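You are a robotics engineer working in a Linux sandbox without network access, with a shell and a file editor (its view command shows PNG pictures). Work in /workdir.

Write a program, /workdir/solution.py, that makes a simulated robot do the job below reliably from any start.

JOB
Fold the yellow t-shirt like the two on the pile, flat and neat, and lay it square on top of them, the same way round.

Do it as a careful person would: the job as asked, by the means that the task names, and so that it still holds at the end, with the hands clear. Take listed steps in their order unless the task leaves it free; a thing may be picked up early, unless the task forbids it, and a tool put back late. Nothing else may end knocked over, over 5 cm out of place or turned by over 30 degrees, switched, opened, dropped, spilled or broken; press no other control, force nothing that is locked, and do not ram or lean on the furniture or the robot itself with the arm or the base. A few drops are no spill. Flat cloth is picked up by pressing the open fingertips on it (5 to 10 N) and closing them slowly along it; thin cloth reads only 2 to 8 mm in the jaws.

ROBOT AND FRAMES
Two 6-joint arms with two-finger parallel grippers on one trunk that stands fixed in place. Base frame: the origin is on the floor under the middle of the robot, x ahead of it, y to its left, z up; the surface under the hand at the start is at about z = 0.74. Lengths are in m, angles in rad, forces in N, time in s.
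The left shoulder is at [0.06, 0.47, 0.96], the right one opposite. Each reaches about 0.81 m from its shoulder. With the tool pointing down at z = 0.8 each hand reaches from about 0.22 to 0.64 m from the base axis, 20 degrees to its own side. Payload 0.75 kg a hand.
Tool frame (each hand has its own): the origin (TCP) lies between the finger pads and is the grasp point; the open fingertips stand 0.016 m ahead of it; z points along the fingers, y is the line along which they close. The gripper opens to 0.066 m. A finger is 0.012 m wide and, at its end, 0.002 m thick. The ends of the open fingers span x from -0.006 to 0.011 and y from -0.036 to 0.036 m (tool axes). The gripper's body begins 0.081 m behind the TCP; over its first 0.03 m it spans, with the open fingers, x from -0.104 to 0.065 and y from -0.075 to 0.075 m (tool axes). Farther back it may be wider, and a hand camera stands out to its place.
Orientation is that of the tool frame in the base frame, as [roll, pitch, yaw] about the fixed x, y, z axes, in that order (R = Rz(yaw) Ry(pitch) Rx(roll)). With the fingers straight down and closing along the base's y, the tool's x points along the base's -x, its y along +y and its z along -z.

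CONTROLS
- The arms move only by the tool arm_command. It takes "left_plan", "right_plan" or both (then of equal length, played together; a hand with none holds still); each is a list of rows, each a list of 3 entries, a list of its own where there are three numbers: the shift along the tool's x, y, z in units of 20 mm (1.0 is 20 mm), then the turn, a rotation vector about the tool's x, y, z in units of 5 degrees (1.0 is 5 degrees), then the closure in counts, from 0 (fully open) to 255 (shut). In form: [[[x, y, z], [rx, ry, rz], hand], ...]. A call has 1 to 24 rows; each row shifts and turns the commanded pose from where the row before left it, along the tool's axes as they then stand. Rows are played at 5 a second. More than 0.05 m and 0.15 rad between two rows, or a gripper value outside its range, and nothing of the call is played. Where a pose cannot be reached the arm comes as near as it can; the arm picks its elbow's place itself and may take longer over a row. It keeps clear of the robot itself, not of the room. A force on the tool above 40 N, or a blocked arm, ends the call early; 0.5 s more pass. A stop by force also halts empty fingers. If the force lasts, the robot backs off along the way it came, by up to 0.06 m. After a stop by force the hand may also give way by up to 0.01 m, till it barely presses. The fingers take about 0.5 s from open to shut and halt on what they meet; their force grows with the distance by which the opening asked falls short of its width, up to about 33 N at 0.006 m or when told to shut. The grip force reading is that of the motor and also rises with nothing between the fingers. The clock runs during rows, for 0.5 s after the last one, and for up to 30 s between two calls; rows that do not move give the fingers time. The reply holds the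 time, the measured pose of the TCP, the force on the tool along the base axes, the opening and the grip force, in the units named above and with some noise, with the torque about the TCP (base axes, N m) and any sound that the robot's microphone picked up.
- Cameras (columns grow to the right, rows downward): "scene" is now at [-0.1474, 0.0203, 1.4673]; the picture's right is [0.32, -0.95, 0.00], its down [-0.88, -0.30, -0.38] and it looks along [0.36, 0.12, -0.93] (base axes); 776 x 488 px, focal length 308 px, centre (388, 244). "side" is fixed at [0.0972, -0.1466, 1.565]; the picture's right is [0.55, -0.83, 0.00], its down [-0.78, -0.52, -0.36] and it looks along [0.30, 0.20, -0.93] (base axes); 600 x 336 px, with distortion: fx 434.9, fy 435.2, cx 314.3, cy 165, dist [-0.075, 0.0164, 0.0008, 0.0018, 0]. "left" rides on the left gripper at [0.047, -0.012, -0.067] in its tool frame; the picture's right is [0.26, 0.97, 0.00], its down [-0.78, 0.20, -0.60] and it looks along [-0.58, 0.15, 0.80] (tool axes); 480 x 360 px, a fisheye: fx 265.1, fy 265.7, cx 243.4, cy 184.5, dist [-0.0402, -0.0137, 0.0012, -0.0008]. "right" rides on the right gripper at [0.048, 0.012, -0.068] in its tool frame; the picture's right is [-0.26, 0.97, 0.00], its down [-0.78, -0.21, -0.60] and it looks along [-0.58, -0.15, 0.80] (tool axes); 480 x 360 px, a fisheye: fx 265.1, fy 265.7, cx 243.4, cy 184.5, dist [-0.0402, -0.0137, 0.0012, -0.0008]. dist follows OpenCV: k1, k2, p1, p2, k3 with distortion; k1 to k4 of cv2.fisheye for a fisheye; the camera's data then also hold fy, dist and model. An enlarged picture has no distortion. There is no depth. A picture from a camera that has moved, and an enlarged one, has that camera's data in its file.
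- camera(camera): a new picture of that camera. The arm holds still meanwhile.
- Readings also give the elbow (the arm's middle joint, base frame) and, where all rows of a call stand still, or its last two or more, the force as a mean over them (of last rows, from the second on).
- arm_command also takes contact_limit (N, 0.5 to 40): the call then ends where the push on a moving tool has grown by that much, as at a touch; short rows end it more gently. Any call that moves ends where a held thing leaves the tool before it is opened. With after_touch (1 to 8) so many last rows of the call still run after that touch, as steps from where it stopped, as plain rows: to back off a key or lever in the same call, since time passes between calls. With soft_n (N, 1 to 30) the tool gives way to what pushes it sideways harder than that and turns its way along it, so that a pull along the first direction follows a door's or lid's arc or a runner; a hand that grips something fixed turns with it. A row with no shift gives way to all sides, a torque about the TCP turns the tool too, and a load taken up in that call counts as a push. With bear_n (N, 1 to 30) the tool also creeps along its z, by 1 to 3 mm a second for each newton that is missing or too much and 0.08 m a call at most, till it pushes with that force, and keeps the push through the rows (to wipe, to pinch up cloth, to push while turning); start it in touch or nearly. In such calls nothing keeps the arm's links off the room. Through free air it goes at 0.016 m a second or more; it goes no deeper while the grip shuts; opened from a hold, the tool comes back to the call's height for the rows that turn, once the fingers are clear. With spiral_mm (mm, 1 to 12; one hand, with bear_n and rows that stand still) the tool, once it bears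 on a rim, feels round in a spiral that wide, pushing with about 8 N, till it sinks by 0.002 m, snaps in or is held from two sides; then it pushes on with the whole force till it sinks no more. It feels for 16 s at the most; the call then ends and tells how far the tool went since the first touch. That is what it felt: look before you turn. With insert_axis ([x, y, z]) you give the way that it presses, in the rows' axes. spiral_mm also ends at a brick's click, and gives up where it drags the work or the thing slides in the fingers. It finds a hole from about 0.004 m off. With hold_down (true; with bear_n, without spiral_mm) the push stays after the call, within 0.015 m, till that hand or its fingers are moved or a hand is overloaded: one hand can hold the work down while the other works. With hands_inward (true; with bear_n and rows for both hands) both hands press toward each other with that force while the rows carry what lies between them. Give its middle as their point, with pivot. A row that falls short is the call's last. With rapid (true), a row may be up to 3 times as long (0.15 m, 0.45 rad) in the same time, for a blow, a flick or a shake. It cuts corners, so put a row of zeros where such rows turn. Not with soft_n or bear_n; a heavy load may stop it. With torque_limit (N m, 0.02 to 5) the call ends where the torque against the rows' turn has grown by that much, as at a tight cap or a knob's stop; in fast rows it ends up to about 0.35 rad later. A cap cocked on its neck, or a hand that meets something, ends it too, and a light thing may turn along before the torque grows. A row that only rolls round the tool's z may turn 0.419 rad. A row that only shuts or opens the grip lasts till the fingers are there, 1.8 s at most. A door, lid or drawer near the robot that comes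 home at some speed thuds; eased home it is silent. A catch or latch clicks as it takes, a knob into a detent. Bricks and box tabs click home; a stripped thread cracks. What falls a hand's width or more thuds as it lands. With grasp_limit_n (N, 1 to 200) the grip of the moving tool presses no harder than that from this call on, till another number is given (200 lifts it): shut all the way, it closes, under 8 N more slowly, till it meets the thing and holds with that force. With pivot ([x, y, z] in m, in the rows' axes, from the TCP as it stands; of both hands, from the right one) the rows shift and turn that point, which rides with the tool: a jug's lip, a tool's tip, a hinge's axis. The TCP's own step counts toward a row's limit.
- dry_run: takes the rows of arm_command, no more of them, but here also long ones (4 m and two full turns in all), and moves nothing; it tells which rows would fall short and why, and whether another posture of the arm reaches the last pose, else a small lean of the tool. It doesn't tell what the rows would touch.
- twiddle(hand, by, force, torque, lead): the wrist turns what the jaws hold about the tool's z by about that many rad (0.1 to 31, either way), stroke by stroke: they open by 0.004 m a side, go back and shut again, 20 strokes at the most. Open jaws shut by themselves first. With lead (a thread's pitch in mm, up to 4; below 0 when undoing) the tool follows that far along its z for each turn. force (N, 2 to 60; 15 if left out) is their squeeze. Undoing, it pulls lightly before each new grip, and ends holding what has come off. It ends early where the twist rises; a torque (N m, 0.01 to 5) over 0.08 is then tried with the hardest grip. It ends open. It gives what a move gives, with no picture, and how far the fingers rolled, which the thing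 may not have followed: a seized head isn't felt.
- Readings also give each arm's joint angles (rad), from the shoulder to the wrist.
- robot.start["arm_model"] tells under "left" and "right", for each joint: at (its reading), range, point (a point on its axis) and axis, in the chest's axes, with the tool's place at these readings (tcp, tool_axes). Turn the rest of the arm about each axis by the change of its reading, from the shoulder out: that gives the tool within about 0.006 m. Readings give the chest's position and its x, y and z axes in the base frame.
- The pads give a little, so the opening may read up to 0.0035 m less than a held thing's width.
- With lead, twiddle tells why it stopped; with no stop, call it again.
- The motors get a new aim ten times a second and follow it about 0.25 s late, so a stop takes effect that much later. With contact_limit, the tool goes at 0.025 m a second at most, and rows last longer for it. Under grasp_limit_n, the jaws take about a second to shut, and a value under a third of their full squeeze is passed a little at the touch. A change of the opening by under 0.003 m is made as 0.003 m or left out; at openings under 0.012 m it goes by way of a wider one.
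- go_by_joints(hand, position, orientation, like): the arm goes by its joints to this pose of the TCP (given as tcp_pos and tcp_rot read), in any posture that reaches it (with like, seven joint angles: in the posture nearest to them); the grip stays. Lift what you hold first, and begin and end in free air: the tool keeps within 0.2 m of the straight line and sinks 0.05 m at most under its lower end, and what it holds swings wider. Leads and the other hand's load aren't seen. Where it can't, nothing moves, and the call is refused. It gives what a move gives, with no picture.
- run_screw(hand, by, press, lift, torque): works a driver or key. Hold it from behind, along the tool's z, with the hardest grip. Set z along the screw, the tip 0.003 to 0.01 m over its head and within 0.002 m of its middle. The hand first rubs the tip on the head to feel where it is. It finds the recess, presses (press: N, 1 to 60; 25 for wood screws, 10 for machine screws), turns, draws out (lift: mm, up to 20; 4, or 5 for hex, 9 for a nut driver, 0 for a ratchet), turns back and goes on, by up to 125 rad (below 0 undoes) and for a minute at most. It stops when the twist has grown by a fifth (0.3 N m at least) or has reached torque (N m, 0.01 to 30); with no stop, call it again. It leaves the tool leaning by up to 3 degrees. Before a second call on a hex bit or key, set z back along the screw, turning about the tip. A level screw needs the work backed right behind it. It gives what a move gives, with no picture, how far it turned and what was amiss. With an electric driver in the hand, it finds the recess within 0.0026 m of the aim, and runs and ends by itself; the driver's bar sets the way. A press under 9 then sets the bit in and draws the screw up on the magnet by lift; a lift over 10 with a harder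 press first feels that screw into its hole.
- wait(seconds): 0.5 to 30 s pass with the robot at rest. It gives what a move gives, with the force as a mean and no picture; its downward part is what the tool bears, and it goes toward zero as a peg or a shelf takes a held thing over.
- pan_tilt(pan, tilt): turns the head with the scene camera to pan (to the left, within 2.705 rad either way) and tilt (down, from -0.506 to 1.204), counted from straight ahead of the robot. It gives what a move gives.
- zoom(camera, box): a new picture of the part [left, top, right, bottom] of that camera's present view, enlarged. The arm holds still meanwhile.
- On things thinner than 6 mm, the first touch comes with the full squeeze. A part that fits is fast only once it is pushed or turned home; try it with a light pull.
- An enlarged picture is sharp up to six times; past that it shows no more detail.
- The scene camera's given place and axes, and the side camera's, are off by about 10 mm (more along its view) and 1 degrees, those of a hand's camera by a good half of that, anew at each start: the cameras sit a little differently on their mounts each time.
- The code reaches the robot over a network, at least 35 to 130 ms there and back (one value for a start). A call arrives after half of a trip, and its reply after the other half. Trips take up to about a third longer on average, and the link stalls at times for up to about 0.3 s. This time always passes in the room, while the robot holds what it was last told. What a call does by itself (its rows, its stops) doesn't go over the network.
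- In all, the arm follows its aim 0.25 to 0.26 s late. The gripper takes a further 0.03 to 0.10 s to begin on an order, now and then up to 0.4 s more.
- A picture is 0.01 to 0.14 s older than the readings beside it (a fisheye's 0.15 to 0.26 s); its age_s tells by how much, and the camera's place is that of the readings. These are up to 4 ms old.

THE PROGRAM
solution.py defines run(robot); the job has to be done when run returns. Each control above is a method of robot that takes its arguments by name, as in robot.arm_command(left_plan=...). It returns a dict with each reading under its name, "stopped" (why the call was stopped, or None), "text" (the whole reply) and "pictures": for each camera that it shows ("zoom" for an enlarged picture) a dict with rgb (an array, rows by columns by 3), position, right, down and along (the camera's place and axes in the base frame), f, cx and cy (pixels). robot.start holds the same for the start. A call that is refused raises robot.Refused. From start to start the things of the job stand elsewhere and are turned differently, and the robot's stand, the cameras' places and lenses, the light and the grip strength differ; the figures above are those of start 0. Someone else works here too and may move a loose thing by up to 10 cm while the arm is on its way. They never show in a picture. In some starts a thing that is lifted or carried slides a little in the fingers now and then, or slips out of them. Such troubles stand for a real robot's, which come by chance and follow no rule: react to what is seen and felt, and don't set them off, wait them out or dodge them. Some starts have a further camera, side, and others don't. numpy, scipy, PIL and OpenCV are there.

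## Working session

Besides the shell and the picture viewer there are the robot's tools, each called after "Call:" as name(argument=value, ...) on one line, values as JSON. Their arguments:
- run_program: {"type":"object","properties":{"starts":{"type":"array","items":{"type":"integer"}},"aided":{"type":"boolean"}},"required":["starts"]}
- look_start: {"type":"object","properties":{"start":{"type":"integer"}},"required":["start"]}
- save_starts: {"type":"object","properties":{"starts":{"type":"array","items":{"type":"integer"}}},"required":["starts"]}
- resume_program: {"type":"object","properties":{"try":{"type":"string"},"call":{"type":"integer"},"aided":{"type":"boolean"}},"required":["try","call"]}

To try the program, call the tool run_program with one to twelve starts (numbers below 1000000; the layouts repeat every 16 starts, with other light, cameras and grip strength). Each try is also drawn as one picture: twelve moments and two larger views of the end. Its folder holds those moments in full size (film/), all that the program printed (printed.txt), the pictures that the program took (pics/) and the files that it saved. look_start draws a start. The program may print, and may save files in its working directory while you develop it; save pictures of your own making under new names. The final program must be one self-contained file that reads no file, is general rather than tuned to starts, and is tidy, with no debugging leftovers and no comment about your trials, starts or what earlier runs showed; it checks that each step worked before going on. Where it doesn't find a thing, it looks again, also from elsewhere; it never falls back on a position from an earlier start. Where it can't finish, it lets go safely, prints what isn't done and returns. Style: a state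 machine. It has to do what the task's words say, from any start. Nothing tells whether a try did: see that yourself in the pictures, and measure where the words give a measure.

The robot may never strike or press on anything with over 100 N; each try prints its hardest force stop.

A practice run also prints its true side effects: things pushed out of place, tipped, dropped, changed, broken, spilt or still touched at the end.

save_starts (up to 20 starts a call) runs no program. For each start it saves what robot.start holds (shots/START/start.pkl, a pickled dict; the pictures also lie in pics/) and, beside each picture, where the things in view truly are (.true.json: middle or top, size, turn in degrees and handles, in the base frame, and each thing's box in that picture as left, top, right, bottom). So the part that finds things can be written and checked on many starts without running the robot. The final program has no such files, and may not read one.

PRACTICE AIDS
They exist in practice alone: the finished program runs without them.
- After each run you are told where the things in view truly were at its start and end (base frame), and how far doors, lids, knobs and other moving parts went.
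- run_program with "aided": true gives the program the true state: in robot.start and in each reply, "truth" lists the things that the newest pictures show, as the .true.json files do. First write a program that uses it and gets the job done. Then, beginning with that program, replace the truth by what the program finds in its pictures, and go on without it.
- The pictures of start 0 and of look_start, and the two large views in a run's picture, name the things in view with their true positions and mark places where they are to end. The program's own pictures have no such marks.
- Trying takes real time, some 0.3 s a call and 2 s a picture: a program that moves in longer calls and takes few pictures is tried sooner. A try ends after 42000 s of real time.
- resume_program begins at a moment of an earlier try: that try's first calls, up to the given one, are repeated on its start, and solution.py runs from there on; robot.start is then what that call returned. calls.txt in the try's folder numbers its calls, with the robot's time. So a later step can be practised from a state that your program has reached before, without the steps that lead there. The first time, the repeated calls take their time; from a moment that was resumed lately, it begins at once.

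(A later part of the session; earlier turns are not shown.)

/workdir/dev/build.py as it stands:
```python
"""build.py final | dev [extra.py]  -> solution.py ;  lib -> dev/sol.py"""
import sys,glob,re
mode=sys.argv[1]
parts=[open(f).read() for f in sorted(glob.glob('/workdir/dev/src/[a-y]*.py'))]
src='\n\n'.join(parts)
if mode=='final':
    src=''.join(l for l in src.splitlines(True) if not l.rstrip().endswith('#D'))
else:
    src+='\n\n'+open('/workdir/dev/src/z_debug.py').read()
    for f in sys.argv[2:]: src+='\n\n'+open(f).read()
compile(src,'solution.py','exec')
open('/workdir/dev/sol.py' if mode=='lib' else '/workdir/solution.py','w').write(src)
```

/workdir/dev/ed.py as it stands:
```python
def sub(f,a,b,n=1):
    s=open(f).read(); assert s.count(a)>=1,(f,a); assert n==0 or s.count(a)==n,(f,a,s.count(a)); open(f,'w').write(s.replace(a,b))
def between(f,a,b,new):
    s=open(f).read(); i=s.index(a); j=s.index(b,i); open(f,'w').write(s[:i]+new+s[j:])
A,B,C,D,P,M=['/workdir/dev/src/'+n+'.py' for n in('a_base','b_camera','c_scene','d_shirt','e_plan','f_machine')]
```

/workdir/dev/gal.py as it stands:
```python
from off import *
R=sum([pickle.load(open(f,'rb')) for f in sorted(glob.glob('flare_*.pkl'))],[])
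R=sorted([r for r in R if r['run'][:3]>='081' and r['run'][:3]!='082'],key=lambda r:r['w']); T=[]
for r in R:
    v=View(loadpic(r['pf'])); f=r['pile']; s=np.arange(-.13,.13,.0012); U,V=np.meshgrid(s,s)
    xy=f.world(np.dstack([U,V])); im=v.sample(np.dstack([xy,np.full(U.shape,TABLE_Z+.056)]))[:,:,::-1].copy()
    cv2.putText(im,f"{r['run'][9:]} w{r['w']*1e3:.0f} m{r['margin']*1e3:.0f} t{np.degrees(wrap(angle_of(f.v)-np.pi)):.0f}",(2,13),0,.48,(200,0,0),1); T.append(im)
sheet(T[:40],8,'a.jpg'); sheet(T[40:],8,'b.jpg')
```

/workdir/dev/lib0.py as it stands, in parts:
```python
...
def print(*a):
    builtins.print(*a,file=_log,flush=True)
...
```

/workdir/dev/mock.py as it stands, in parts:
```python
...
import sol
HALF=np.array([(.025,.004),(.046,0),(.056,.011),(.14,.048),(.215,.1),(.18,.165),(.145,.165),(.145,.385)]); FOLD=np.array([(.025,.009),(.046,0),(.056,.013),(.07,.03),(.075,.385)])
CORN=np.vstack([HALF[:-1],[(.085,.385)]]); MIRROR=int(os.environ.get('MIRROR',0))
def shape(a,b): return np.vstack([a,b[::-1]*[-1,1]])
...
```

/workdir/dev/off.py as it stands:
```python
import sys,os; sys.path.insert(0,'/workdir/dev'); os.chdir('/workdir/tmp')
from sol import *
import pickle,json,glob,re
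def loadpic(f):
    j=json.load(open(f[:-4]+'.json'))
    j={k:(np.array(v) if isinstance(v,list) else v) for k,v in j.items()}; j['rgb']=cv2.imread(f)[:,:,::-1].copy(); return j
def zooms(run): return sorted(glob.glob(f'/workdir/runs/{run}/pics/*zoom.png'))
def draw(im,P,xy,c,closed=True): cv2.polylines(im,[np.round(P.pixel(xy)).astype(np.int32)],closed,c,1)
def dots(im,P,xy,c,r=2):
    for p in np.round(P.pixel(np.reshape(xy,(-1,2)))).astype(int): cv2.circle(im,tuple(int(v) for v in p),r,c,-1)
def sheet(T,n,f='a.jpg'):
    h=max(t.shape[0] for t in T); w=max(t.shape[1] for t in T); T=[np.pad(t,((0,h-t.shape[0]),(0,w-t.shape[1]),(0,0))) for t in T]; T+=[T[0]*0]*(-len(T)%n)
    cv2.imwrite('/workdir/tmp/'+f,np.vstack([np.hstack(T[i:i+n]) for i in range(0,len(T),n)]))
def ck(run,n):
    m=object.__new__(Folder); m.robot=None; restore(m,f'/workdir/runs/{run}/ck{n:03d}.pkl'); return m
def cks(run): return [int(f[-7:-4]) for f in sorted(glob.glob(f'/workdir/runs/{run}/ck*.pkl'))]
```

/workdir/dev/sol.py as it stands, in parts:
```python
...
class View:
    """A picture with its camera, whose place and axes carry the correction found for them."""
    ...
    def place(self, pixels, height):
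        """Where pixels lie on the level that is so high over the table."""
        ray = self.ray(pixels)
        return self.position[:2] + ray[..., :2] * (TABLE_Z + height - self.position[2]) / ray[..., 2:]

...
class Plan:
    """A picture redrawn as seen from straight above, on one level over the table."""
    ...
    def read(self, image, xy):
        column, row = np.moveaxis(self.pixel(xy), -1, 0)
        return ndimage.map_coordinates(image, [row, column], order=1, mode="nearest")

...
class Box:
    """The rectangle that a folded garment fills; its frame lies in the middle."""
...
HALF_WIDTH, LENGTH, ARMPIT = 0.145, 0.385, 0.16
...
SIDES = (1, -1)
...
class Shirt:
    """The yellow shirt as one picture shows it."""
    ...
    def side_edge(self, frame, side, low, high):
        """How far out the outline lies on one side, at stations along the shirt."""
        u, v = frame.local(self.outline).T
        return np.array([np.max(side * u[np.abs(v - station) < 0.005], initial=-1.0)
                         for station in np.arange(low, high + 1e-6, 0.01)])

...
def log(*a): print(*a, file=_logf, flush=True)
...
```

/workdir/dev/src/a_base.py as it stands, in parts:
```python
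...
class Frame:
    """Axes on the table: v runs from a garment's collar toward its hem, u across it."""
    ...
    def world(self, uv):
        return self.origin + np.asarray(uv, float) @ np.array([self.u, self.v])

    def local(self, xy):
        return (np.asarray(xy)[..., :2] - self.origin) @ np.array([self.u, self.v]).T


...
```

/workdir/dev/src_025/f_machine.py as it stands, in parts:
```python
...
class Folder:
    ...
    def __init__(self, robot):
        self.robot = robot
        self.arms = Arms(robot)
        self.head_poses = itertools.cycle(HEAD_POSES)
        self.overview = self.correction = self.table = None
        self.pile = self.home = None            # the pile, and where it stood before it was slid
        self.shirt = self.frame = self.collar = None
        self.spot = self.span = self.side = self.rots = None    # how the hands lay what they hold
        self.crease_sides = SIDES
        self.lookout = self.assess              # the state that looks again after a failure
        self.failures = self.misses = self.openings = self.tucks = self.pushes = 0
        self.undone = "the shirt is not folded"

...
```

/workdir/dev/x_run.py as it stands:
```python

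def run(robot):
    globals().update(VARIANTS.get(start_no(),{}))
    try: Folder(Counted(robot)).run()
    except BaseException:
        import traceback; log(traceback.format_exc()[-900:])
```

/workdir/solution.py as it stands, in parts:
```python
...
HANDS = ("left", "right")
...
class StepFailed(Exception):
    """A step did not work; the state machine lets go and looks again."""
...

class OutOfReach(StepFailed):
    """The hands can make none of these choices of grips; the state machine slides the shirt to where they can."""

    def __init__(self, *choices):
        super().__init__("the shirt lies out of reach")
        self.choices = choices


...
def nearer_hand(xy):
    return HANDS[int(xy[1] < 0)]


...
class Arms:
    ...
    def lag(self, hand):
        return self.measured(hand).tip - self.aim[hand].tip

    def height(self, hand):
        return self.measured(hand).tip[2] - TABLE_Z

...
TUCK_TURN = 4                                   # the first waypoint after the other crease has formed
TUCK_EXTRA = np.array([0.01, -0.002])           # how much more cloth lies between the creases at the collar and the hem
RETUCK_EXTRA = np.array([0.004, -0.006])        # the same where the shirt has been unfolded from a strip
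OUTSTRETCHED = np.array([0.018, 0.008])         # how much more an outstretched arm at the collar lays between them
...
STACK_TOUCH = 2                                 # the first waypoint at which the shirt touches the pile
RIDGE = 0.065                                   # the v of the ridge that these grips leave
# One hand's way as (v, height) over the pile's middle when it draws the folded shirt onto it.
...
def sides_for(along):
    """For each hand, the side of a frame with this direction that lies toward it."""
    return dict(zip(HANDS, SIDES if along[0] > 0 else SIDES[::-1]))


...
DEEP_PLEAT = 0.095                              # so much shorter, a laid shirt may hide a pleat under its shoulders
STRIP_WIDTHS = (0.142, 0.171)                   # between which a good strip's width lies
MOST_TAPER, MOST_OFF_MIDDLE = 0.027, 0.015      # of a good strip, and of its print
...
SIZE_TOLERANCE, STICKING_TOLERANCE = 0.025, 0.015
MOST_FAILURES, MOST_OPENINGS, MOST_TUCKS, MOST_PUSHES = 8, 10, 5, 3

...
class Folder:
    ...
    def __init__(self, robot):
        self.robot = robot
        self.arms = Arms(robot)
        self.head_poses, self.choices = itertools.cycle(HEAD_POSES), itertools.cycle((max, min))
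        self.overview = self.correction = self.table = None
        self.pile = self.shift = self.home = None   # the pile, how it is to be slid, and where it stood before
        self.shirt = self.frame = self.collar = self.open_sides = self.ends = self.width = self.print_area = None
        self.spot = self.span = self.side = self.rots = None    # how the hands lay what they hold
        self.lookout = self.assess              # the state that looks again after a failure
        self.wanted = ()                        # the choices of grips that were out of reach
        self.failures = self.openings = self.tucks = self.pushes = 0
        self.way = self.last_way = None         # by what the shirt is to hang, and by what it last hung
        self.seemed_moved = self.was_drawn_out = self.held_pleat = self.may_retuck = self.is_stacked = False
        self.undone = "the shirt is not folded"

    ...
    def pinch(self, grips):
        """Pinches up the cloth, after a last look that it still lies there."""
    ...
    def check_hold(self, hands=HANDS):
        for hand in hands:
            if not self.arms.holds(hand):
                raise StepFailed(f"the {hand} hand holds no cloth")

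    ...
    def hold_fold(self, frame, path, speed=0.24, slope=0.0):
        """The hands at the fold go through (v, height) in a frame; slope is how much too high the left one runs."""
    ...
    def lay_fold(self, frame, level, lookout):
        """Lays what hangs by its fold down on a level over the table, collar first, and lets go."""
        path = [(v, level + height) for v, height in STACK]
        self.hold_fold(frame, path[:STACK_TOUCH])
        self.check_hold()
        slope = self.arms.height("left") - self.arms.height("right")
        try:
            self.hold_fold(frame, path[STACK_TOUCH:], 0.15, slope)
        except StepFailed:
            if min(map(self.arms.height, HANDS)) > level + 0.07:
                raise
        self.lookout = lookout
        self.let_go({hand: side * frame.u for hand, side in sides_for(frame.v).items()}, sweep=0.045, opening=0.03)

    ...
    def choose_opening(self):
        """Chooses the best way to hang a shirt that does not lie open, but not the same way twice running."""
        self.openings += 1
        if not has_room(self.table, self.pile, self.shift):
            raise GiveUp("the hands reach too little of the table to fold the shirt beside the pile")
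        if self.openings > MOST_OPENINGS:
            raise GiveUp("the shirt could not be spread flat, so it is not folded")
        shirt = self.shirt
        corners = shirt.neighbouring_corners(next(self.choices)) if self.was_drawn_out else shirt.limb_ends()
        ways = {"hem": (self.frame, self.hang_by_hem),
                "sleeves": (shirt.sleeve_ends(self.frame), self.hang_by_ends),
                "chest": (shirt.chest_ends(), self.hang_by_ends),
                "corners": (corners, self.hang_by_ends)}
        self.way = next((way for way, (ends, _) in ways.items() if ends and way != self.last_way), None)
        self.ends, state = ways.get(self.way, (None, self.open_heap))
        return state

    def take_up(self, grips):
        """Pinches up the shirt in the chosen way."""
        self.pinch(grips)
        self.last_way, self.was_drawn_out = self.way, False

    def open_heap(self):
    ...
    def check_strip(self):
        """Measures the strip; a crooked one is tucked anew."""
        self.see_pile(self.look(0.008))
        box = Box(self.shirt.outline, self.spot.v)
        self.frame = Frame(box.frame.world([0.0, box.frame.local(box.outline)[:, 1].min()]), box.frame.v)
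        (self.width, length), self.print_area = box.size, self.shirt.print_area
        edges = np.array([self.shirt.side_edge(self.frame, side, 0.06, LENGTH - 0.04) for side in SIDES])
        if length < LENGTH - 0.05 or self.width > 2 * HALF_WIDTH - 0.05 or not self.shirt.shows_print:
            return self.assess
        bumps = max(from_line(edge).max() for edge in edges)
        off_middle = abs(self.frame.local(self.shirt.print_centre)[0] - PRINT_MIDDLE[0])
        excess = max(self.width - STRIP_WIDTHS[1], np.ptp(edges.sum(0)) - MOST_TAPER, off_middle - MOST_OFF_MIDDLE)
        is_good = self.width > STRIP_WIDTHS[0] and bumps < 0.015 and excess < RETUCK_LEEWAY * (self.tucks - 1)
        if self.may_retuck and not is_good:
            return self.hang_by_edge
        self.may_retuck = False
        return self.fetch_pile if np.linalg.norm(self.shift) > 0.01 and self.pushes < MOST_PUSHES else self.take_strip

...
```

```bash
cd /workdir/dev; cat > strips.py <<'E'
"""all strips in a run, from its pictures"""
from off import *
for d in sorted(sum([glob.glob(f'/workdir/runs/{r}_*') for r in sys.argv[1:]],[])):
    run=d.split('/')[-1]; Z=zooms(run); out=[]; last=None
    for a,b in zip(Z,Z[1:]):
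        if json.load(open(a[:-4]+'.json'))['f']>700: continue
        v=View(loadpic(b)); c=v.place(np.array(v.rgb.shape[1::-1])/2,.008)
        if v.focal<700 or v.focal>1400: continue
        try: S=Shirt(Plan(v,c,.27,.00125,.008)); B=Box(S.outline,[-1,0])
        except Exception: continue
        if B.size[1]>.335 and B.size[0]<.205:
            F=Frame(B.frame.world([0,B.frame.local(B.outline)[:,1].min()]),B.frame.v)
            e=sum(S.side_edge(F,s,.06,LENGTH-.04) for s in SIDES)
            s=f'w{B.size[0]*1e3:.0f} [{e[:4].mean()*1e3:.0f} {e[12:16].mean()*1e3:.0f} {e[-4:].mean()*1e3:.0f}] tap{np.ptp(e)*1e3:.0f} off{(F.local(S.print_centre)[0]+.006)*1e3:.0f}'
            if last is None or abs(last-B.size[0])>.0015: out.append(s)
            last=B.size[0]
    print(run,' | '.join(out),flush=True)
E
python3 strips.py 096 > ../tmp/s1.txt & python3 strips.py 097 > ../tmp/s2.txt; wait; cat ../tmp/s1.txt ../tmp/s2.txt
```

```text
096_start350 w142 [138 141 137] tap4 off-2 | w151 [149 143 142] tap9 off-3
096_start351 w144 [141 141 143] tap5 off-1
096_start352 w163 [158 160 164] tap9 off3
096_start353 w143 [141 140 137] tap5 off-6
096_start354 w165 [163 165 160] tap6 off3
096_start355 w159 [151 158 156] tap10 off3
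096_start356 w172 [170 170 156] tap18 off17 | w155 [155 155 152] tap6 off9
096_start357 w165 [165 160 164] tap6 off10
096_start358 w168 [163 167 164] tap8 off9
096_start359 w159 [148 145 161] tap21 off-3
096_start360 w161 [160 154 160] tap8 off12
096_start361 w151 [139 145 153] tap16 off7
097_start362 w175 [164 171 138] tap35 off5
097_start363 w157 [148 155 154] tap9 off5
097_start364 w145 [144 139 135] tap10 off-4
097_start365 
097_start366 w161 [148 156 160] tap18 off12
097_start367 w175 [166 173 175] tap11 off-4 | w163 [155 156 163] tap12 off4
097_start368 w171 [166 169 161] tap10 off1
097_start369 w149 [149 141 144] tap14 off-9
097_start370 w157 [157 155 153] tap5 off6
097_start371 w153 [145 153 150] tap12 off12
097_start372 w161 [163 158 157] tap8 off17 | w168 [161 165 166] tap7 off14
097_start373 w151 [150 150 150] tap4 off5
```

```bash
cd /workdir/dev; cat > e14.py <<'E'
from ed import *
sub(A,'''class OutOfReach(StepFailed):''','''class NoHold(StepFailed):
    """A hand holds no cloth."""


class OutOfReach(StepFailed):''')
sub(M,'''raise StepFailed(f"the {hand} hand holds no cloth")''','''raise NoHold(f"the {hand} hand holds no cloth")''')
sub(M,'''        """Pinches up the shirt in the chosen way."""
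        self.pinch(grips)
        self.last_way, self.was_drawn_out = self.way, False
''','''        """Pinches up the shirt in the chosen way, which counts as tried also where the fingers miss."""
        try:
            self.pinch(grips)
        except NoHold:
            self.last_way, self.misses = self.way, self.misses + 1
            raise
        self.last_way, self.was_drawn_out, self.misses = self.way, False, 0
''')
sub(M,'''        shirt = self.shirt
        corners = shirt.neighbouring''','''        if self.misses >= MOST_MISSES:
            self.misses = 0
            return self.draw_out
        shirt = self.shirt
        corners = shirt.neighbouring''')
sub(M,'self.failures = self.openings = self.tucks = self.pushes = 0','self.failures = self.misses = self.openings = self.tucks = self.pushes = 0')
sub(M,'MOST_FAILURES, MOST_OPENINGS, MOST_TUCKS, MOST_PUSHES = 8, 10, 5, 3','MOST_FAILURES, MOST_MISSES, MOST_OPENINGS, MOST_TUCKS, MOST_PUSHES = 10, 3, 12, 5, 3')
sub(M,'STRIP_WIDTHS = (0.142, 0.171) ','STRIP_WIDTHS = (0.149, 0.175) ')
sub(M,'''excess = max(self.width - STRIP_WIDTHS[1], np.ptp(edges.sum(0)) - MOST_TAPER, off_middle - MOST_OFF_MIDDLE)''',
'''excess = max(STRIP_WIDTHS[0] - self.width, self.width - STRIP_WIDTHS[1],
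                     np.ptp(edges.sum(0)) - MOST_TAPER, off_middle - MOST_OFF_MIDDLE)''')
sub(M,'is_good = self.width > STRIP_WIDTHS[0] and bumps < 0.015 and excess','is_good = bumps < 0.015 and excess')
sub(P,'TUCK_EXTRA = np.array([0.01, -0.002])  ','TUCK_EXTRA = np.array([0.014, 0.002])  ')
sub(P,'RETUCK_EXTRA = np.array([0.004, -0.006])','RETUCK_EXTRA = np.array([0.008, -0.002])')
sub(P,'''RIDGE = 0.065 ''','''STACK_ASIDE = 0.002                             # how far toward the nearer hand this way runs
RIDGE = 0.065 ''')
sub(M,'''        slope = self.arms.height("left") - self.arms.height("right")
''','''        slope = self.arms.height("left") - self.arms.height("right")
        trailing = np.mean([self.arms.lag(hand)[:2] @ frame.u for hand in HANDS])
        aside = sides_for(frame.v)[nearer_hand(frame.origin)] * STACK_ASIDE - trailing
''')
sub(M,'self.hold_fold(frame, path[STACK_TOUCH:], 0.15, slope)','self.hold_fold(Frame(frame.world([aside, 0.0]), frame.v), path[STACK_TOUCH:], 0.15, slope)')
E
PYTHONPATH=. python3 e14.py; cat > x_var.py <<'E'
LIMIT=110
PILES=1
VARIANTS={}
E
python3 build.py lib x_par.py; timeout 500 python3 mock.py 0 1 2 10 2>&1 | tail -8 | cut -c1-260; python3 build.py dev x_par.py x_var.py x_run.py; cat > /tmp/dummy
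```

```text
hang_by_ends failed: the shirt lies out of reach
  slide [0.   0.08]
The shirt lies folded on the pile.
2 t=248 reach 0.0000 gap -0.006 lay_op assess hang_b stretc tuck_s check_ hang_b unfold check_ assess choose hang_b assess hang_b choose hang_b slide_ assess hang_b choose hang_b spread lay_op assess hang_b stretc tuck_s check_ take_s lay_on flatte check_ fini
open_heap failed: the shirt lies out of reach
  slide [-0.043  0.025]
The shirt lies folded on the pile.
10 t=174 reach 0.0002 gap -0.010 assess choose open_h spread lay_op assess hang_b stretc tuck_s check_ hang_b check_ take_s lay_on check_ slide_ check_ draw_o flatte check_ finish {('pile', 'open_heap', 'right'): np.float64(0.001), ('gap', 'take_strip'): np.fl
```

```bash
cd /workdir/dev; sed -i 's/(.07,.03),(.075,.385)/(.078,.03),(.082,.385)/' mock.py; cat x_run.py; tail -22 ../solution.py | head -8
```

```text
def run(robot):
    globals().update(VARIANTS.get(start_no(),{}))
    try: Folder(Counted(robot)).run()
    except BaseException:
        import traceback; log(traceback.format_exc()[-900:])
    out = {h: (m.robot.camera(camera=h)['pictures'][h], tuple(m.arms.measured(h)), m.arms.offset[h]) for h in grips}
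    dump(f'hv{m.robot.n:03d}', dict(views=out, outline=m.shirt.outline, state=m.state_name))

def forced_way(m, ways):
    if globals().get('FORCE_WAYS'): return FORCE_WAYS.pop(0)
    return m.way
```

Call:
resume_program(try="097_start365", call=33, aided=true)

```text
start 365: the program ran to its end; ended at 267 s after 160 calls; force stops 2, the hardest at 45 N; side effects: none; picture: runs/098_start365/film.png
truly, at the start (base frame, m): yellow t-shirt middle [0.327, 0.021, 0.763], its own corners (two of the hem, then the upper outer ends) [[0.236, 0.013, 0.742], [0.298, -0.055, 0.755], [0.37, -0.074, 0.752], [0.305, 0.126, 0.741]], the middle of its top edge [0.429, -0.027, 0.755], 24% lying open; folded blue t-shirt middle [0.348, -0.272, 0.77], turned -72.0 degrees; folded red t-shirt middle [0.351, -0.261, 0.75], turned -75.0 degrees
truly, at the end (base frame, m): yellow t-shirt middle [0.345, -0.275, 0.794], its own corners (two of the hem, then the upper outer ends) [[0.403, -0.217, 0.79], [0.415, -0.276, 0.79], [0.405, -0.251, 0.789], [0.39, -0.269, 0.801]], the middle of its top edge [0.438, -0.231, 0.782], 31% lying open; folded blue t-shirt middle [0.348, -0.272, 0.77], turned -72.0 degrees; folded red t-shirt middle [0.351, -0.261, 0.75], turned -75.0 degrees
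hang_by_ends failed: the left hand holds no cloth
The shirt lies folded on the pile.
```

```bash
cd /workdir/runs/098_start365; awk '/STATE choose_opening/{c++} c==1' log.txt | cut -c1-230 | head -44; grep -E "STATE|strip \[|result|TRUE|FAILED|way " log.txt | cut -c1-200; grep -nE "F\[[^]]*(3[5-9]|4[0-9])" log.txt | cut -c1-200
```

```text
STATE choose_opening call=14 t=54.0 real=178
   upper 0.42
   way corners ['corners']
STATE hang_by_ends call=14 t=54.0 real=178
   pinch left meet [0.322 0.004] place [ 0.31  -0.012] cost 0.19 fingers [ 0.297 -0.092 -0.951] y [0.56  0.823 0.095] right meet [ 0.472 -0.139] place [ 0.48  -0.157] cost 0.14 fingers [ 0.226  0.213 -0.951] y [-0.442  0.892  0.09
  . t=57.9 real=180 n=13 l:[ 0.309 -0.004  0.777] lag[-2  8 -8] F[-4  9  3] o=40.1 r:[ 0.476 -0.162  0.782] lag[-4 -4 -3] F[-3 -1  3] o=40.1
  . t=59.1 real=185 n=3 l:[ 0.311 -0.011  0.744] lag[ 0  7 -5] F[-6 13  9] o=39.6 r:[ 0.479 -0.16   0.744] lag[-4 -5 -5] F[-7 -5  6] o=40.1
  . t=59.8 real=191 n=1 l:[ 0.311 -0.013  0.744] lag[0 5 0] F[-8 17 16] o=39.1 r:[ 0.48  -0.159  0.744] lag[-3 -5  0] F[-7 -5 11] o=40.1
  . t=60.6 real=195 n=1 r:[ 0.481 -0.159  0.743] lag[-2 -4  3] F[-8 -6 17] o=40.1
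   roll left -6.7 T[0.09, 0.39, -0.04] right -5.2 T[-0.48, 0.36, -0.2]
   depth left 0.0060
   depth right 0.0060
  . t=62.9 real=212 n=9 l:[0.327 0.005 0.75 ] lag[  4   7 -20] F[  5 -11  -7] o=0.0 r:[ 0.47  -0.142  0.753] lag[ -5  -6 -17] F[ 8  5 -6] o=2.4
   RETRY ['left']
  . t=64.6 real=224 n=9 l:[0.333 0.    0.744] lag[ 22  18 -12] F[ 2 -5  2] o=39.4
   TEXT ['time_s: 64.6', 'stops so far: 1, the hardest at 45 N', 'stopped in row 6 (left hand): the force on the tool passed its limit at 45 N (the readings are from after the stop); the commanded pose is now the measured one']
  . t=66.0 real=233 n=4 l:[ 0.311 -0.011  0.745] lag[  0   7 -11] F[ 2 -3 -7] o=39.8
  . t=66.7 real=238 n=1 l:[ 0.311 -0.012  0.75 ] lag[-1  6 -6] F[-2  6 -2] o=39.8
  . t=67.9 real=246 n=3 l:[ 0.311 -0.015  0.751] lag[-2 -2  2] F[ 3 -8  1] o=39.8
  . t=68.6 real=251 n=1 l:[ 0.312 -0.016  0.75 ] lag[-2 -3  6] F[ 0 -1  4] o=39.8
  . t=69.4 real=256 n=1 l:[ 0.312 -0.016  0.746] lag[-2 -3  6] F[-1  0  4] o=39.8
   roll left -8.1 T[0.15, 0.11, 0.11]
   depth left 0.0110
  . t=71.8 real=271 n=9 l:[0.325 0.003 0.763] lag[ 0  0 -7] F[  6 -12  -6] o=0.0
   RETRY ['left']
  . t=74.1 real=285 n=9 l:[ 0.314 -0.008  0.745] lag[  0   5 -11] F[ 3 -6 -6] o=39.8
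  . t=74.9 real=289 n=1 l:[ 0.313 -0.011  0.747] lag[ 0  2 -9] F[  6 -14  -6] o=39.8
  . t=76.0 real=295 n=3 l:[ 0.314 -0.011  0.751] lag[-1 -2  2] F[ 2 -4  1] o=39.8
  . t=76.8 real=299 n=1 l:[ 0.314 -0.012  0.75 ] lag[-1 -3  6] F[-1  0  3] o=39.8
  . t=77.5 real=303 n=1 l:[ 0.315 -0.013  0.747] lag[ 0 -4  7] F[ 0 -2  4] o=39.8
   roll left -1.5 T[0.18, 0.13, 0.07]
   depth left 0.0110
  . t=79.9 real=318 n=9 l:[0.328 0.011 0.762] lag[ 1  3 -8] F[  6 -11  -6] o=0.0
   RETRY ['left']
  . t=82.3 real=332 n=9 l:[ 0.313 -0.005  0.745] lag[ -2   4 -11] F[ 3 -7 -7] o=39.8
  . t=83.3 real=339 n=2 l:[ 0.314 -0.007  0.758] lag[-1  2  2] F[-6 13  2] o=39.8
  . t=84.5 real=347 n=3 l:[ 0.316 -0.008  0.757] lag[-1 -4  8] F[ 1 -4  4] o=39.8
  . t=85.2 real=351 n=1 l:[ 0.316 -0.008  0.751] lag[-1 -3  7] F[ 1 -2  4] o=39.8
  . t=86.0 real=356 n=1 l:[ 0.316 -0.007  0.746] lag[-1 -2  6] F[-1  0  4] o=39.8
   roll left -11.0 T[0.19, 0.08, 0.11]
   depth left 0.0110
  . t=88.3 real=371 n=9 l:[0.33  0.014 0.761] lag[ 1  2 -9] F[  6 -12  -6] o=0.0
   FAILED the left hand holds no cloth 
STATE recover call=39 t=88.3 real=371
STATE survey call=0 t=42.8 real=166
STATE assess call=10 t=50.4 real=174
STATE choose_opening call=14 t=54.0 real=178
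   way corners ['corners']
STATE hang_by_ends call=14 t=54.0 real=178
   FAILED the left hand holds no cloth 
STATE recover call=39 t=88.3 real=371
STATE release call=39 t=88.3 real=371
STATE assess call=43 t=100.7 real=419
STATE choose_opening call=47 t=101.6 real=421
   way None ['corners']
STATE open_heap call=47 t=101.6 real=421
STATE spread call=53 t=110.7 real=451
STATE lay_open call=58 t=115.7 real=478
STATE assess call=60 t=121.5 real=507
STATE hang_by_crease call=64 t=124.8 real=511
STATE stretch_crease call=70 t=134.8 real=553
STATE drop_crease call=73 t=137.2 real=571
STATE hang_by_ends call=78 t=144.4 real=601
STATE spread call=84 t=153.4 real=640
STATE lay_open call=91 t=160.8 real=694
STATE assess call=93 t=166.6 real=734
STATE hang_by_hem call=97 t=169.7 real=737
STATE assess call=109 t=192.0 real=845
STATE hang_by_crease call=113 t=194.6 real=848
STATE stretch_crease call=119 t=204.8 real=880
STATE tuck_sides call=126 t=211.7 real=912
STATE check_strip call=128 t=218.6 real=953
   strip [0.162 0.379] [0.657 0.056] [-1.    -0.026] ends 0.016 0.389
STATE take_strip call=132 t=223.0 real=957
STATE lay_on_pile call=143 t=239.3 real=1062
STATE flatten call=152 t=249.1 real=1157
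STATE check_pile call=156 t=263.2 real=1205
   TRUE on pile: corners [[-64.0, 99.0], [89.0, 77.0], [99.0, -90.0], [-85.0, -85.0]] centre [2. 4.] neck [-11. -98.] own [[-35.0, -69.0], [25.0, -62.0], [-2.0, -61.0], [10.0, -41.0]] top 0.817 pile [
   result size [0.01  0.014] low [-0.005 -0.007] high [0.005 0.007] turn 6.0 out 0.007
STATE finish call=159 t=265.7 real=1208
```

View /workdir/runs/098_start365/mont0.jpg

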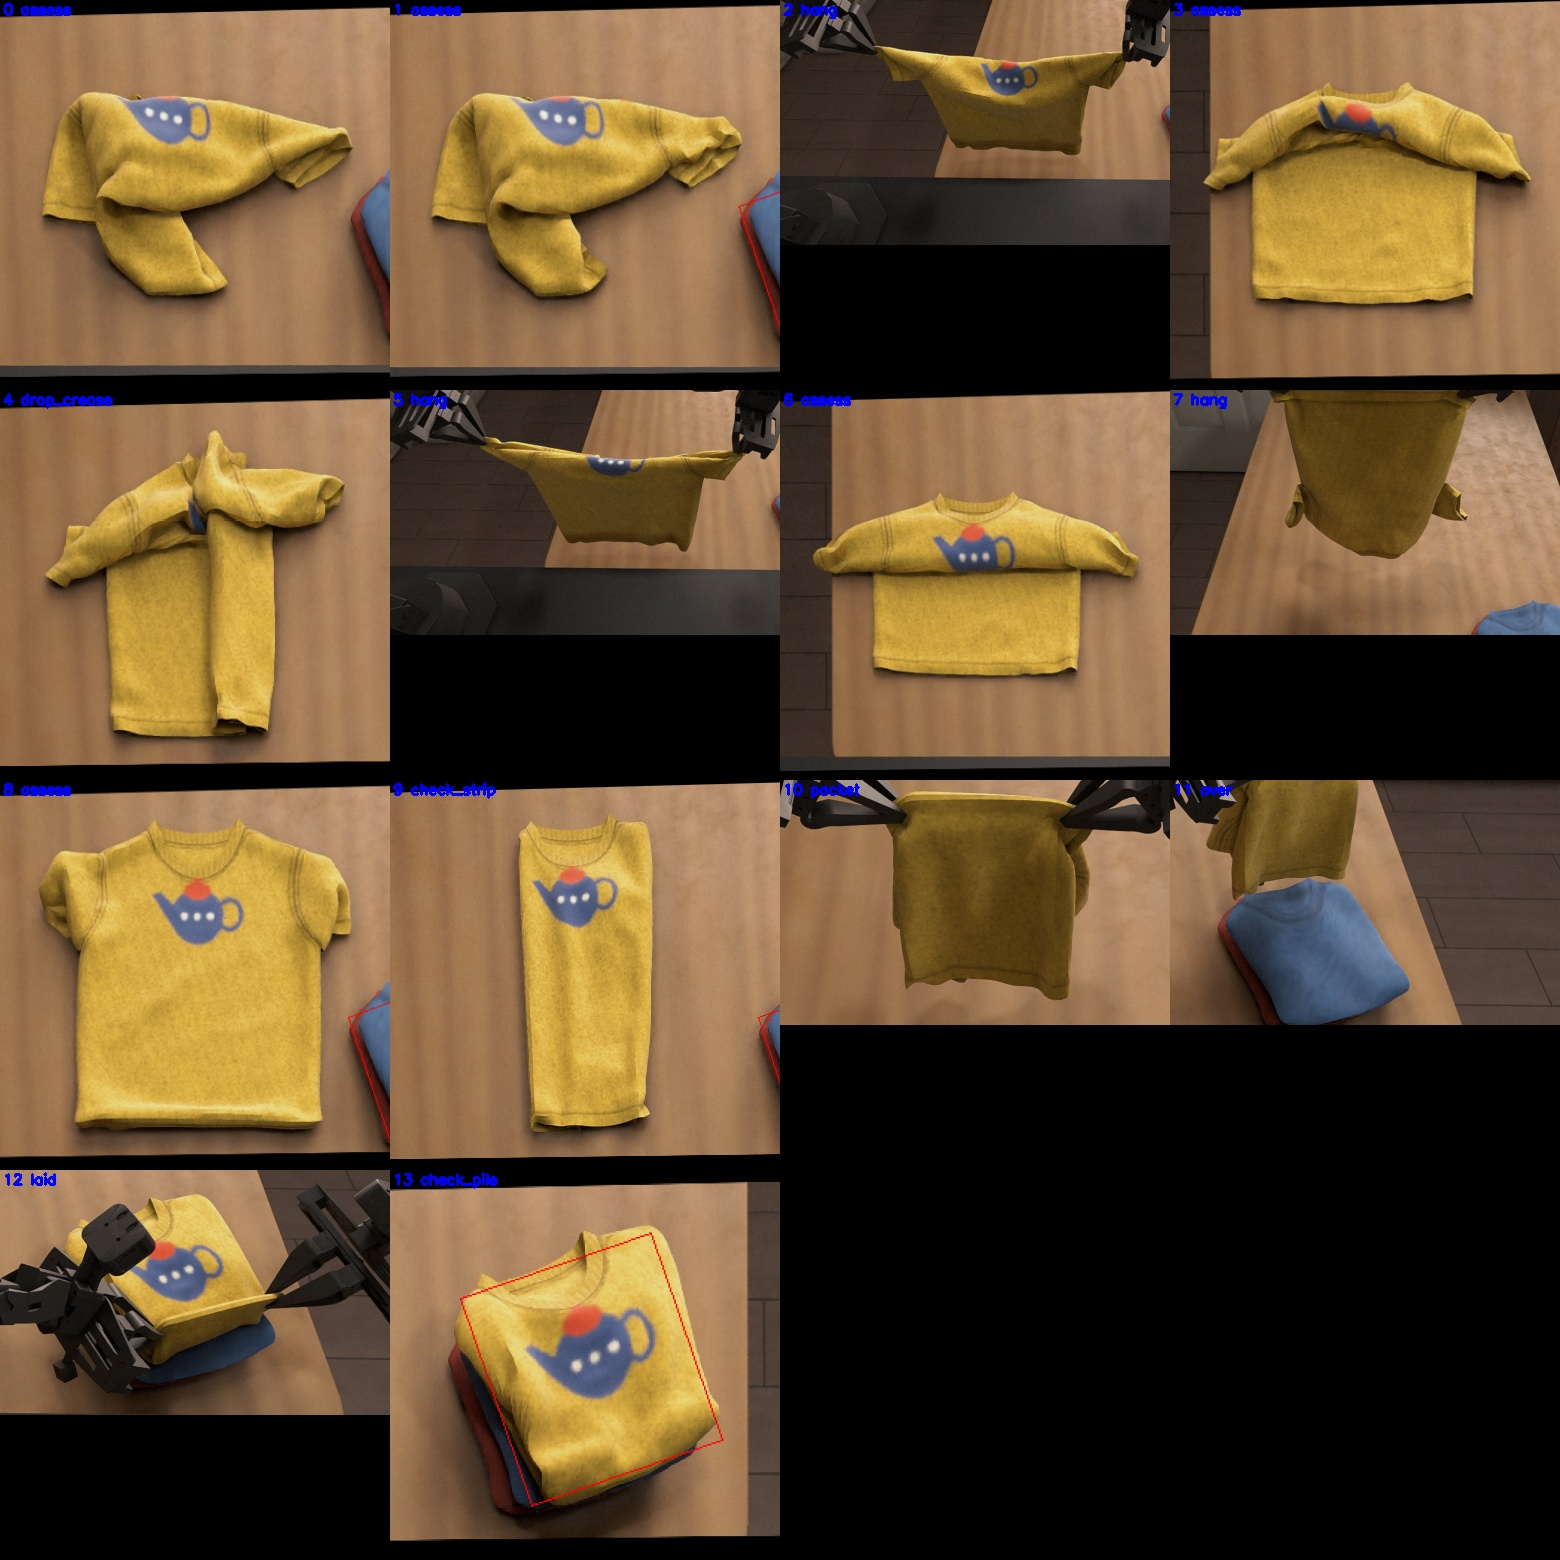

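```bash
cd /workdir/dev; cat > truecmp.py <<'E'
"""picture measure of the packet against its true corners"""
import sys,glob,re,numpy as np
A=[]
for d in sorted(sum([glob.glob(f'/workdir/runs/{r}_*') for r in sys.argv[1:]],[])):
    t=open(d+'/log.txt').read(); m=re.search(r'TRUE on pile: corners (\[\[.*?\]\]) centre \[(.*?)\] neck \[(.*?)\] own (\[\[.*?\]\])',t); r=re.search(r'result size \[(.*?)\] low \[(.*?)\] high \[(.*?)\] turn (\S+) out (\S+)',t)
    ws=[round(1e3*float(x)) for x in re.findall(r'   strip \[(\S+)',t)]
    if not(m and r): print(d[14:],ws,'no result'); continue
    C=np.array(eval(m[1])); H=np.array(eval(m[4]))[:2]; v=lambda s:np.array(s.split(),float); neck=v(m[3]); P=np.vstack([C,H,neck]); ext=np.ptp(P,axis=0)
    top=C[C[:,1]<0]; bot=C[C[:,1]>0]
    print(d[14:],ws,'true u',P[:,0].min(),P[:,0].max(),'v',P[:,1].min(),P[:,1].max(),'size',ext,'collar w',np.ptp(top[:,0]),'fold w',np.ptp(bot[:,0]),'centre',v(m[2]),'| seen',1e3*v(r[1]),1e3*v(r[2]),1e3*v(r[3]),r[4],r[5])
    if int(d.split('start')[1])%16!=10: A.append([*(ext-[180,199]),*(1e3*v(r[1])),v(m[2])[0],500*(v(r[2])+v(r[3]))[0]])
A=np.array(A); print('true size diff, seen size diff, true/seen middle',A.mean(0).round(1),A.std(0).round(1),'bias sd',(A[:,:2]-A[:,2:4]).std(0).round(1))
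E
python3 truecmp.py 081 082 095 098 | tail -32; cat > x_var.py <<'E'
LIMIT=260
PILES=1
VARIANTS={}
_checkpoint=checkpoint
def checkpoint(m,state):
    _checkpoint(m,state)
    t=m.arms.reading['time_s']
    if t>LIMIT and state.__name__ in ('open_heap','hang_by_ends','hang_by_hem','hang_by_crease') or t>LIMIT+80: raise KeyboardInterrupt
E
python3 build.py dev x_par.py x_var.py x_run.py
```

```text
081_start279 [179, 179, 179] true u -101.0 85.0 v -107.0 82.0 size [186. 189.] collar w 186.0 fold w 174.0 centre [-2. -5.] | seen [30.  6.] [-14.  -2.] [16.  4.] 2.0 0.008
081_start280 [150] no result
081_start281 [154] true u -93.0 98.0 v -101.0 86.0 size [191. 187.] collar w 185.0 fold w 153.0 centre [-5. -6.] | seen [17.  6.] [-8. -6.] [ 9. -0.] -2.0 0.006
081_start283 [151, 151] true u -82.0 72.0 v -93.0 85.0 size [154. 178.] collar w 150.0 fold w 153.0 centre [-4. 10.] | seen [-4.  8.] [-3.  1.] [-7.  9.] 0.0 0.006
081_start284 [154, 154] true u -93.0 82.0 v -93.0 76.0 size [175. 169.] collar w 175.0 fold w 149.0 centre [-3. -2.] | seen [12.  4.] [-8. -6.] [ 3. -2.] -2.0 0.007
081_start285 [151] true u -83.0 93.0 v -89.0 91.0 size [176. 180.] collar w 176.0 fold w 154.0 centre [-2.  7.] | seen [11.  4.] [-3.  2.] [8. 6.] 0.0 0.006
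082_start286 [169, 158] true u -79.0 95.0 v -97.0 81.0 size [174. 178.] collar w 168.0 fold w 147.0 centre [-1. -4.] | seen [ 5. 16.] [  4. -19.] [ 9. -3.] -8.0 0.010
082_start288 [182, 165] true u -74.0 87.0 v -102.0 80.0 size [161. 182.] collar w 136.0 fold w 155.0 centre [1. 6.] | seen [ 2. 15.] [ 3. -4.] [ 5. 10.] -2.0 0.008
082_start289 [162, 157, 157] true u -76.0 77.0 v -84.0 92.0 size [153. 176.] collar w 152.0 fold w 152.0 centre [ 2. 11.] | seen [-15.  11.] [6. 0.] [-9. 11.] 0.0 0.007
082_start290 [152, 177, 158] no result
082_start291 [151, 150] true u -103.0 72.0 v -97.0 88.0 size [175. 185.] collar w 161.0 fold w 156.0 centre [-11.   7.] | seen [-7. 10.] [-10.  -2.] [-17.   8.] 2.0 0.004
082_start293 [149, 176, 170, 170] true u -92.0 108.0 v -117.0 83.0 size [200. 200.] collar w 198.0 fold w 177.0 centre [7. 5.] | seen [30. 29.] [-12. -20.] [18.  9.] -0.0 0.009
082_start295 [168, 162, 162] true u -93.0 98.0 v -108.0 88.0 size [191. 196.] collar w 174.0 fold w 152.0 centre [-4. -0.] | seen [ 9. 12.] [-3. -7.] [6. 5.] -4.0 0.009
082_start296 [152, 159] no result
082_start297 [157, 149] true u -93.0 58.0 v -107.0 84.0 size [151. 191.] collar w 146.0 fold w 144.0 centre [-14.   3.] | seen [-5.  8.] [-12.  -4.] [-16.   4.] -0.0 0.006
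082_start299 [166, 155, 155] true u -83.0 86.0 v -94.0 87.0 size [169. 181.] collar w 168.0 fold w 153.0 centre [1. 6.] | seen [10.  9.] [-4. -3.] [6. 7.] 2.0 0.004
082_start300 [175] no result
082_start301 [153, 171] no result
095_start10 [149] true u -91.0 72.0 v -95.0 96.0 size [163. 191.] collar w 163.0 fold w 142.0 centre [-14.   9.] | seen [7. 9.] [-14.  -4.] [-7.  6.] -5.0 0.006
095_start106 [157] true u -82.0 99.0 v -98.0 104.0 size [181. 202.] collar w 171.0 fold w 139.0 centre [-3.  4.] | seen [15.  6.] [-4.  1.] [11.  8.] -4.0 0.008
095_start122 [] no result
095_start17 [153, 153] true u -73.0 99.0 v -107.0 91.0 size [172. 198.] collar w 153.0 fold w 141.0 centre [10.  2.] | seen [ 2. 11.] [ 13. -11.] [15.  0.] -7.0 0.014
095_start23 [157, 157] true u -84.0 82.0 v -112.0 84.0 size [166. 196.] collar w 166.0 fold w 149.0 centre [-3. -6.] | seen [19. 10.] [-16.  -9.] [3. 0.] -4.0 0.009
095_start26 [148] true u -104.0 101.0 v -105.0 100.0 size [205. 205.] collar w 195.0 fold w 124.0 centre [-13.  -9.] | seen [22. 22.] [-15. -21.] [6. 1.] -32.0 0.005
095_start33 [168, 169] true u -80.0 94.0 v -87.0 98.0 size [174. 185.] collar w 174.0 fold w 165.0 centre [ 4. 19.] | seen [-1. 21.] [ 3. -5.] [ 2. 16.] -4.0 0.009
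095_start39 [166, 167] true u -93.0 84.0 v -103.0 93.0 size [177. 196.] collar w 177.0 fold w 146.0 centre [-5.  2.] | seen [14.  3.] [-10.   1.] [4. 4.] -4.0 0.011
095_start42 [150] true u -108.0 85.0 v -88.0 88.0 size [193. 176.] collar w 191.0 fold w 126.0 centre [-18.   7.] | seen [18.  4.] [-25.  -3.] [-7.  0.] -9.0 0.006
095_start58 [156] true u -101.0 99.0 v -113.0 84.0 size [200. 197.] collar w 177.0 fold w 138.0 centre [ -9. -20.] | seen [22. 10.] [-14. -15.] [ 8. -5.] 4.0 0.012
095_start74 [153] true u -86.0 112.0 v -103.0 107.0 size [198. 210.] collar w 153.0 fold w 133.0 centre [-2.  3.] | seen [26. 15.] [-5. -7.] [21.  8.] -2.0 0.011
095_start90 [151] true u -107.0 63.0 v -103.0 89.0 size [170. 192.] collar w 170.0 fold w 133.0 centre [-15.  -1.] | seen [ 9. 11.] [-20. -11.] [-10.  -0.] 9.0 0.011
098_start365 [162] true u -85.0 99.0 v -98.0 99.0 size [184. 197.] collar w 184.0 fold w 153.0 centre [2. 4.] | seen [10. 14.] [-5. -7.] [5. 7.] 6.0 0.007
true size diff, seen size diff, true/seen middle [ -6.  -11.8   6.6  10.4  -2.3  -2.1] [12.   9.1 10.9  6.8  5.9  7.1] bias sd [9.3 8.5]
```

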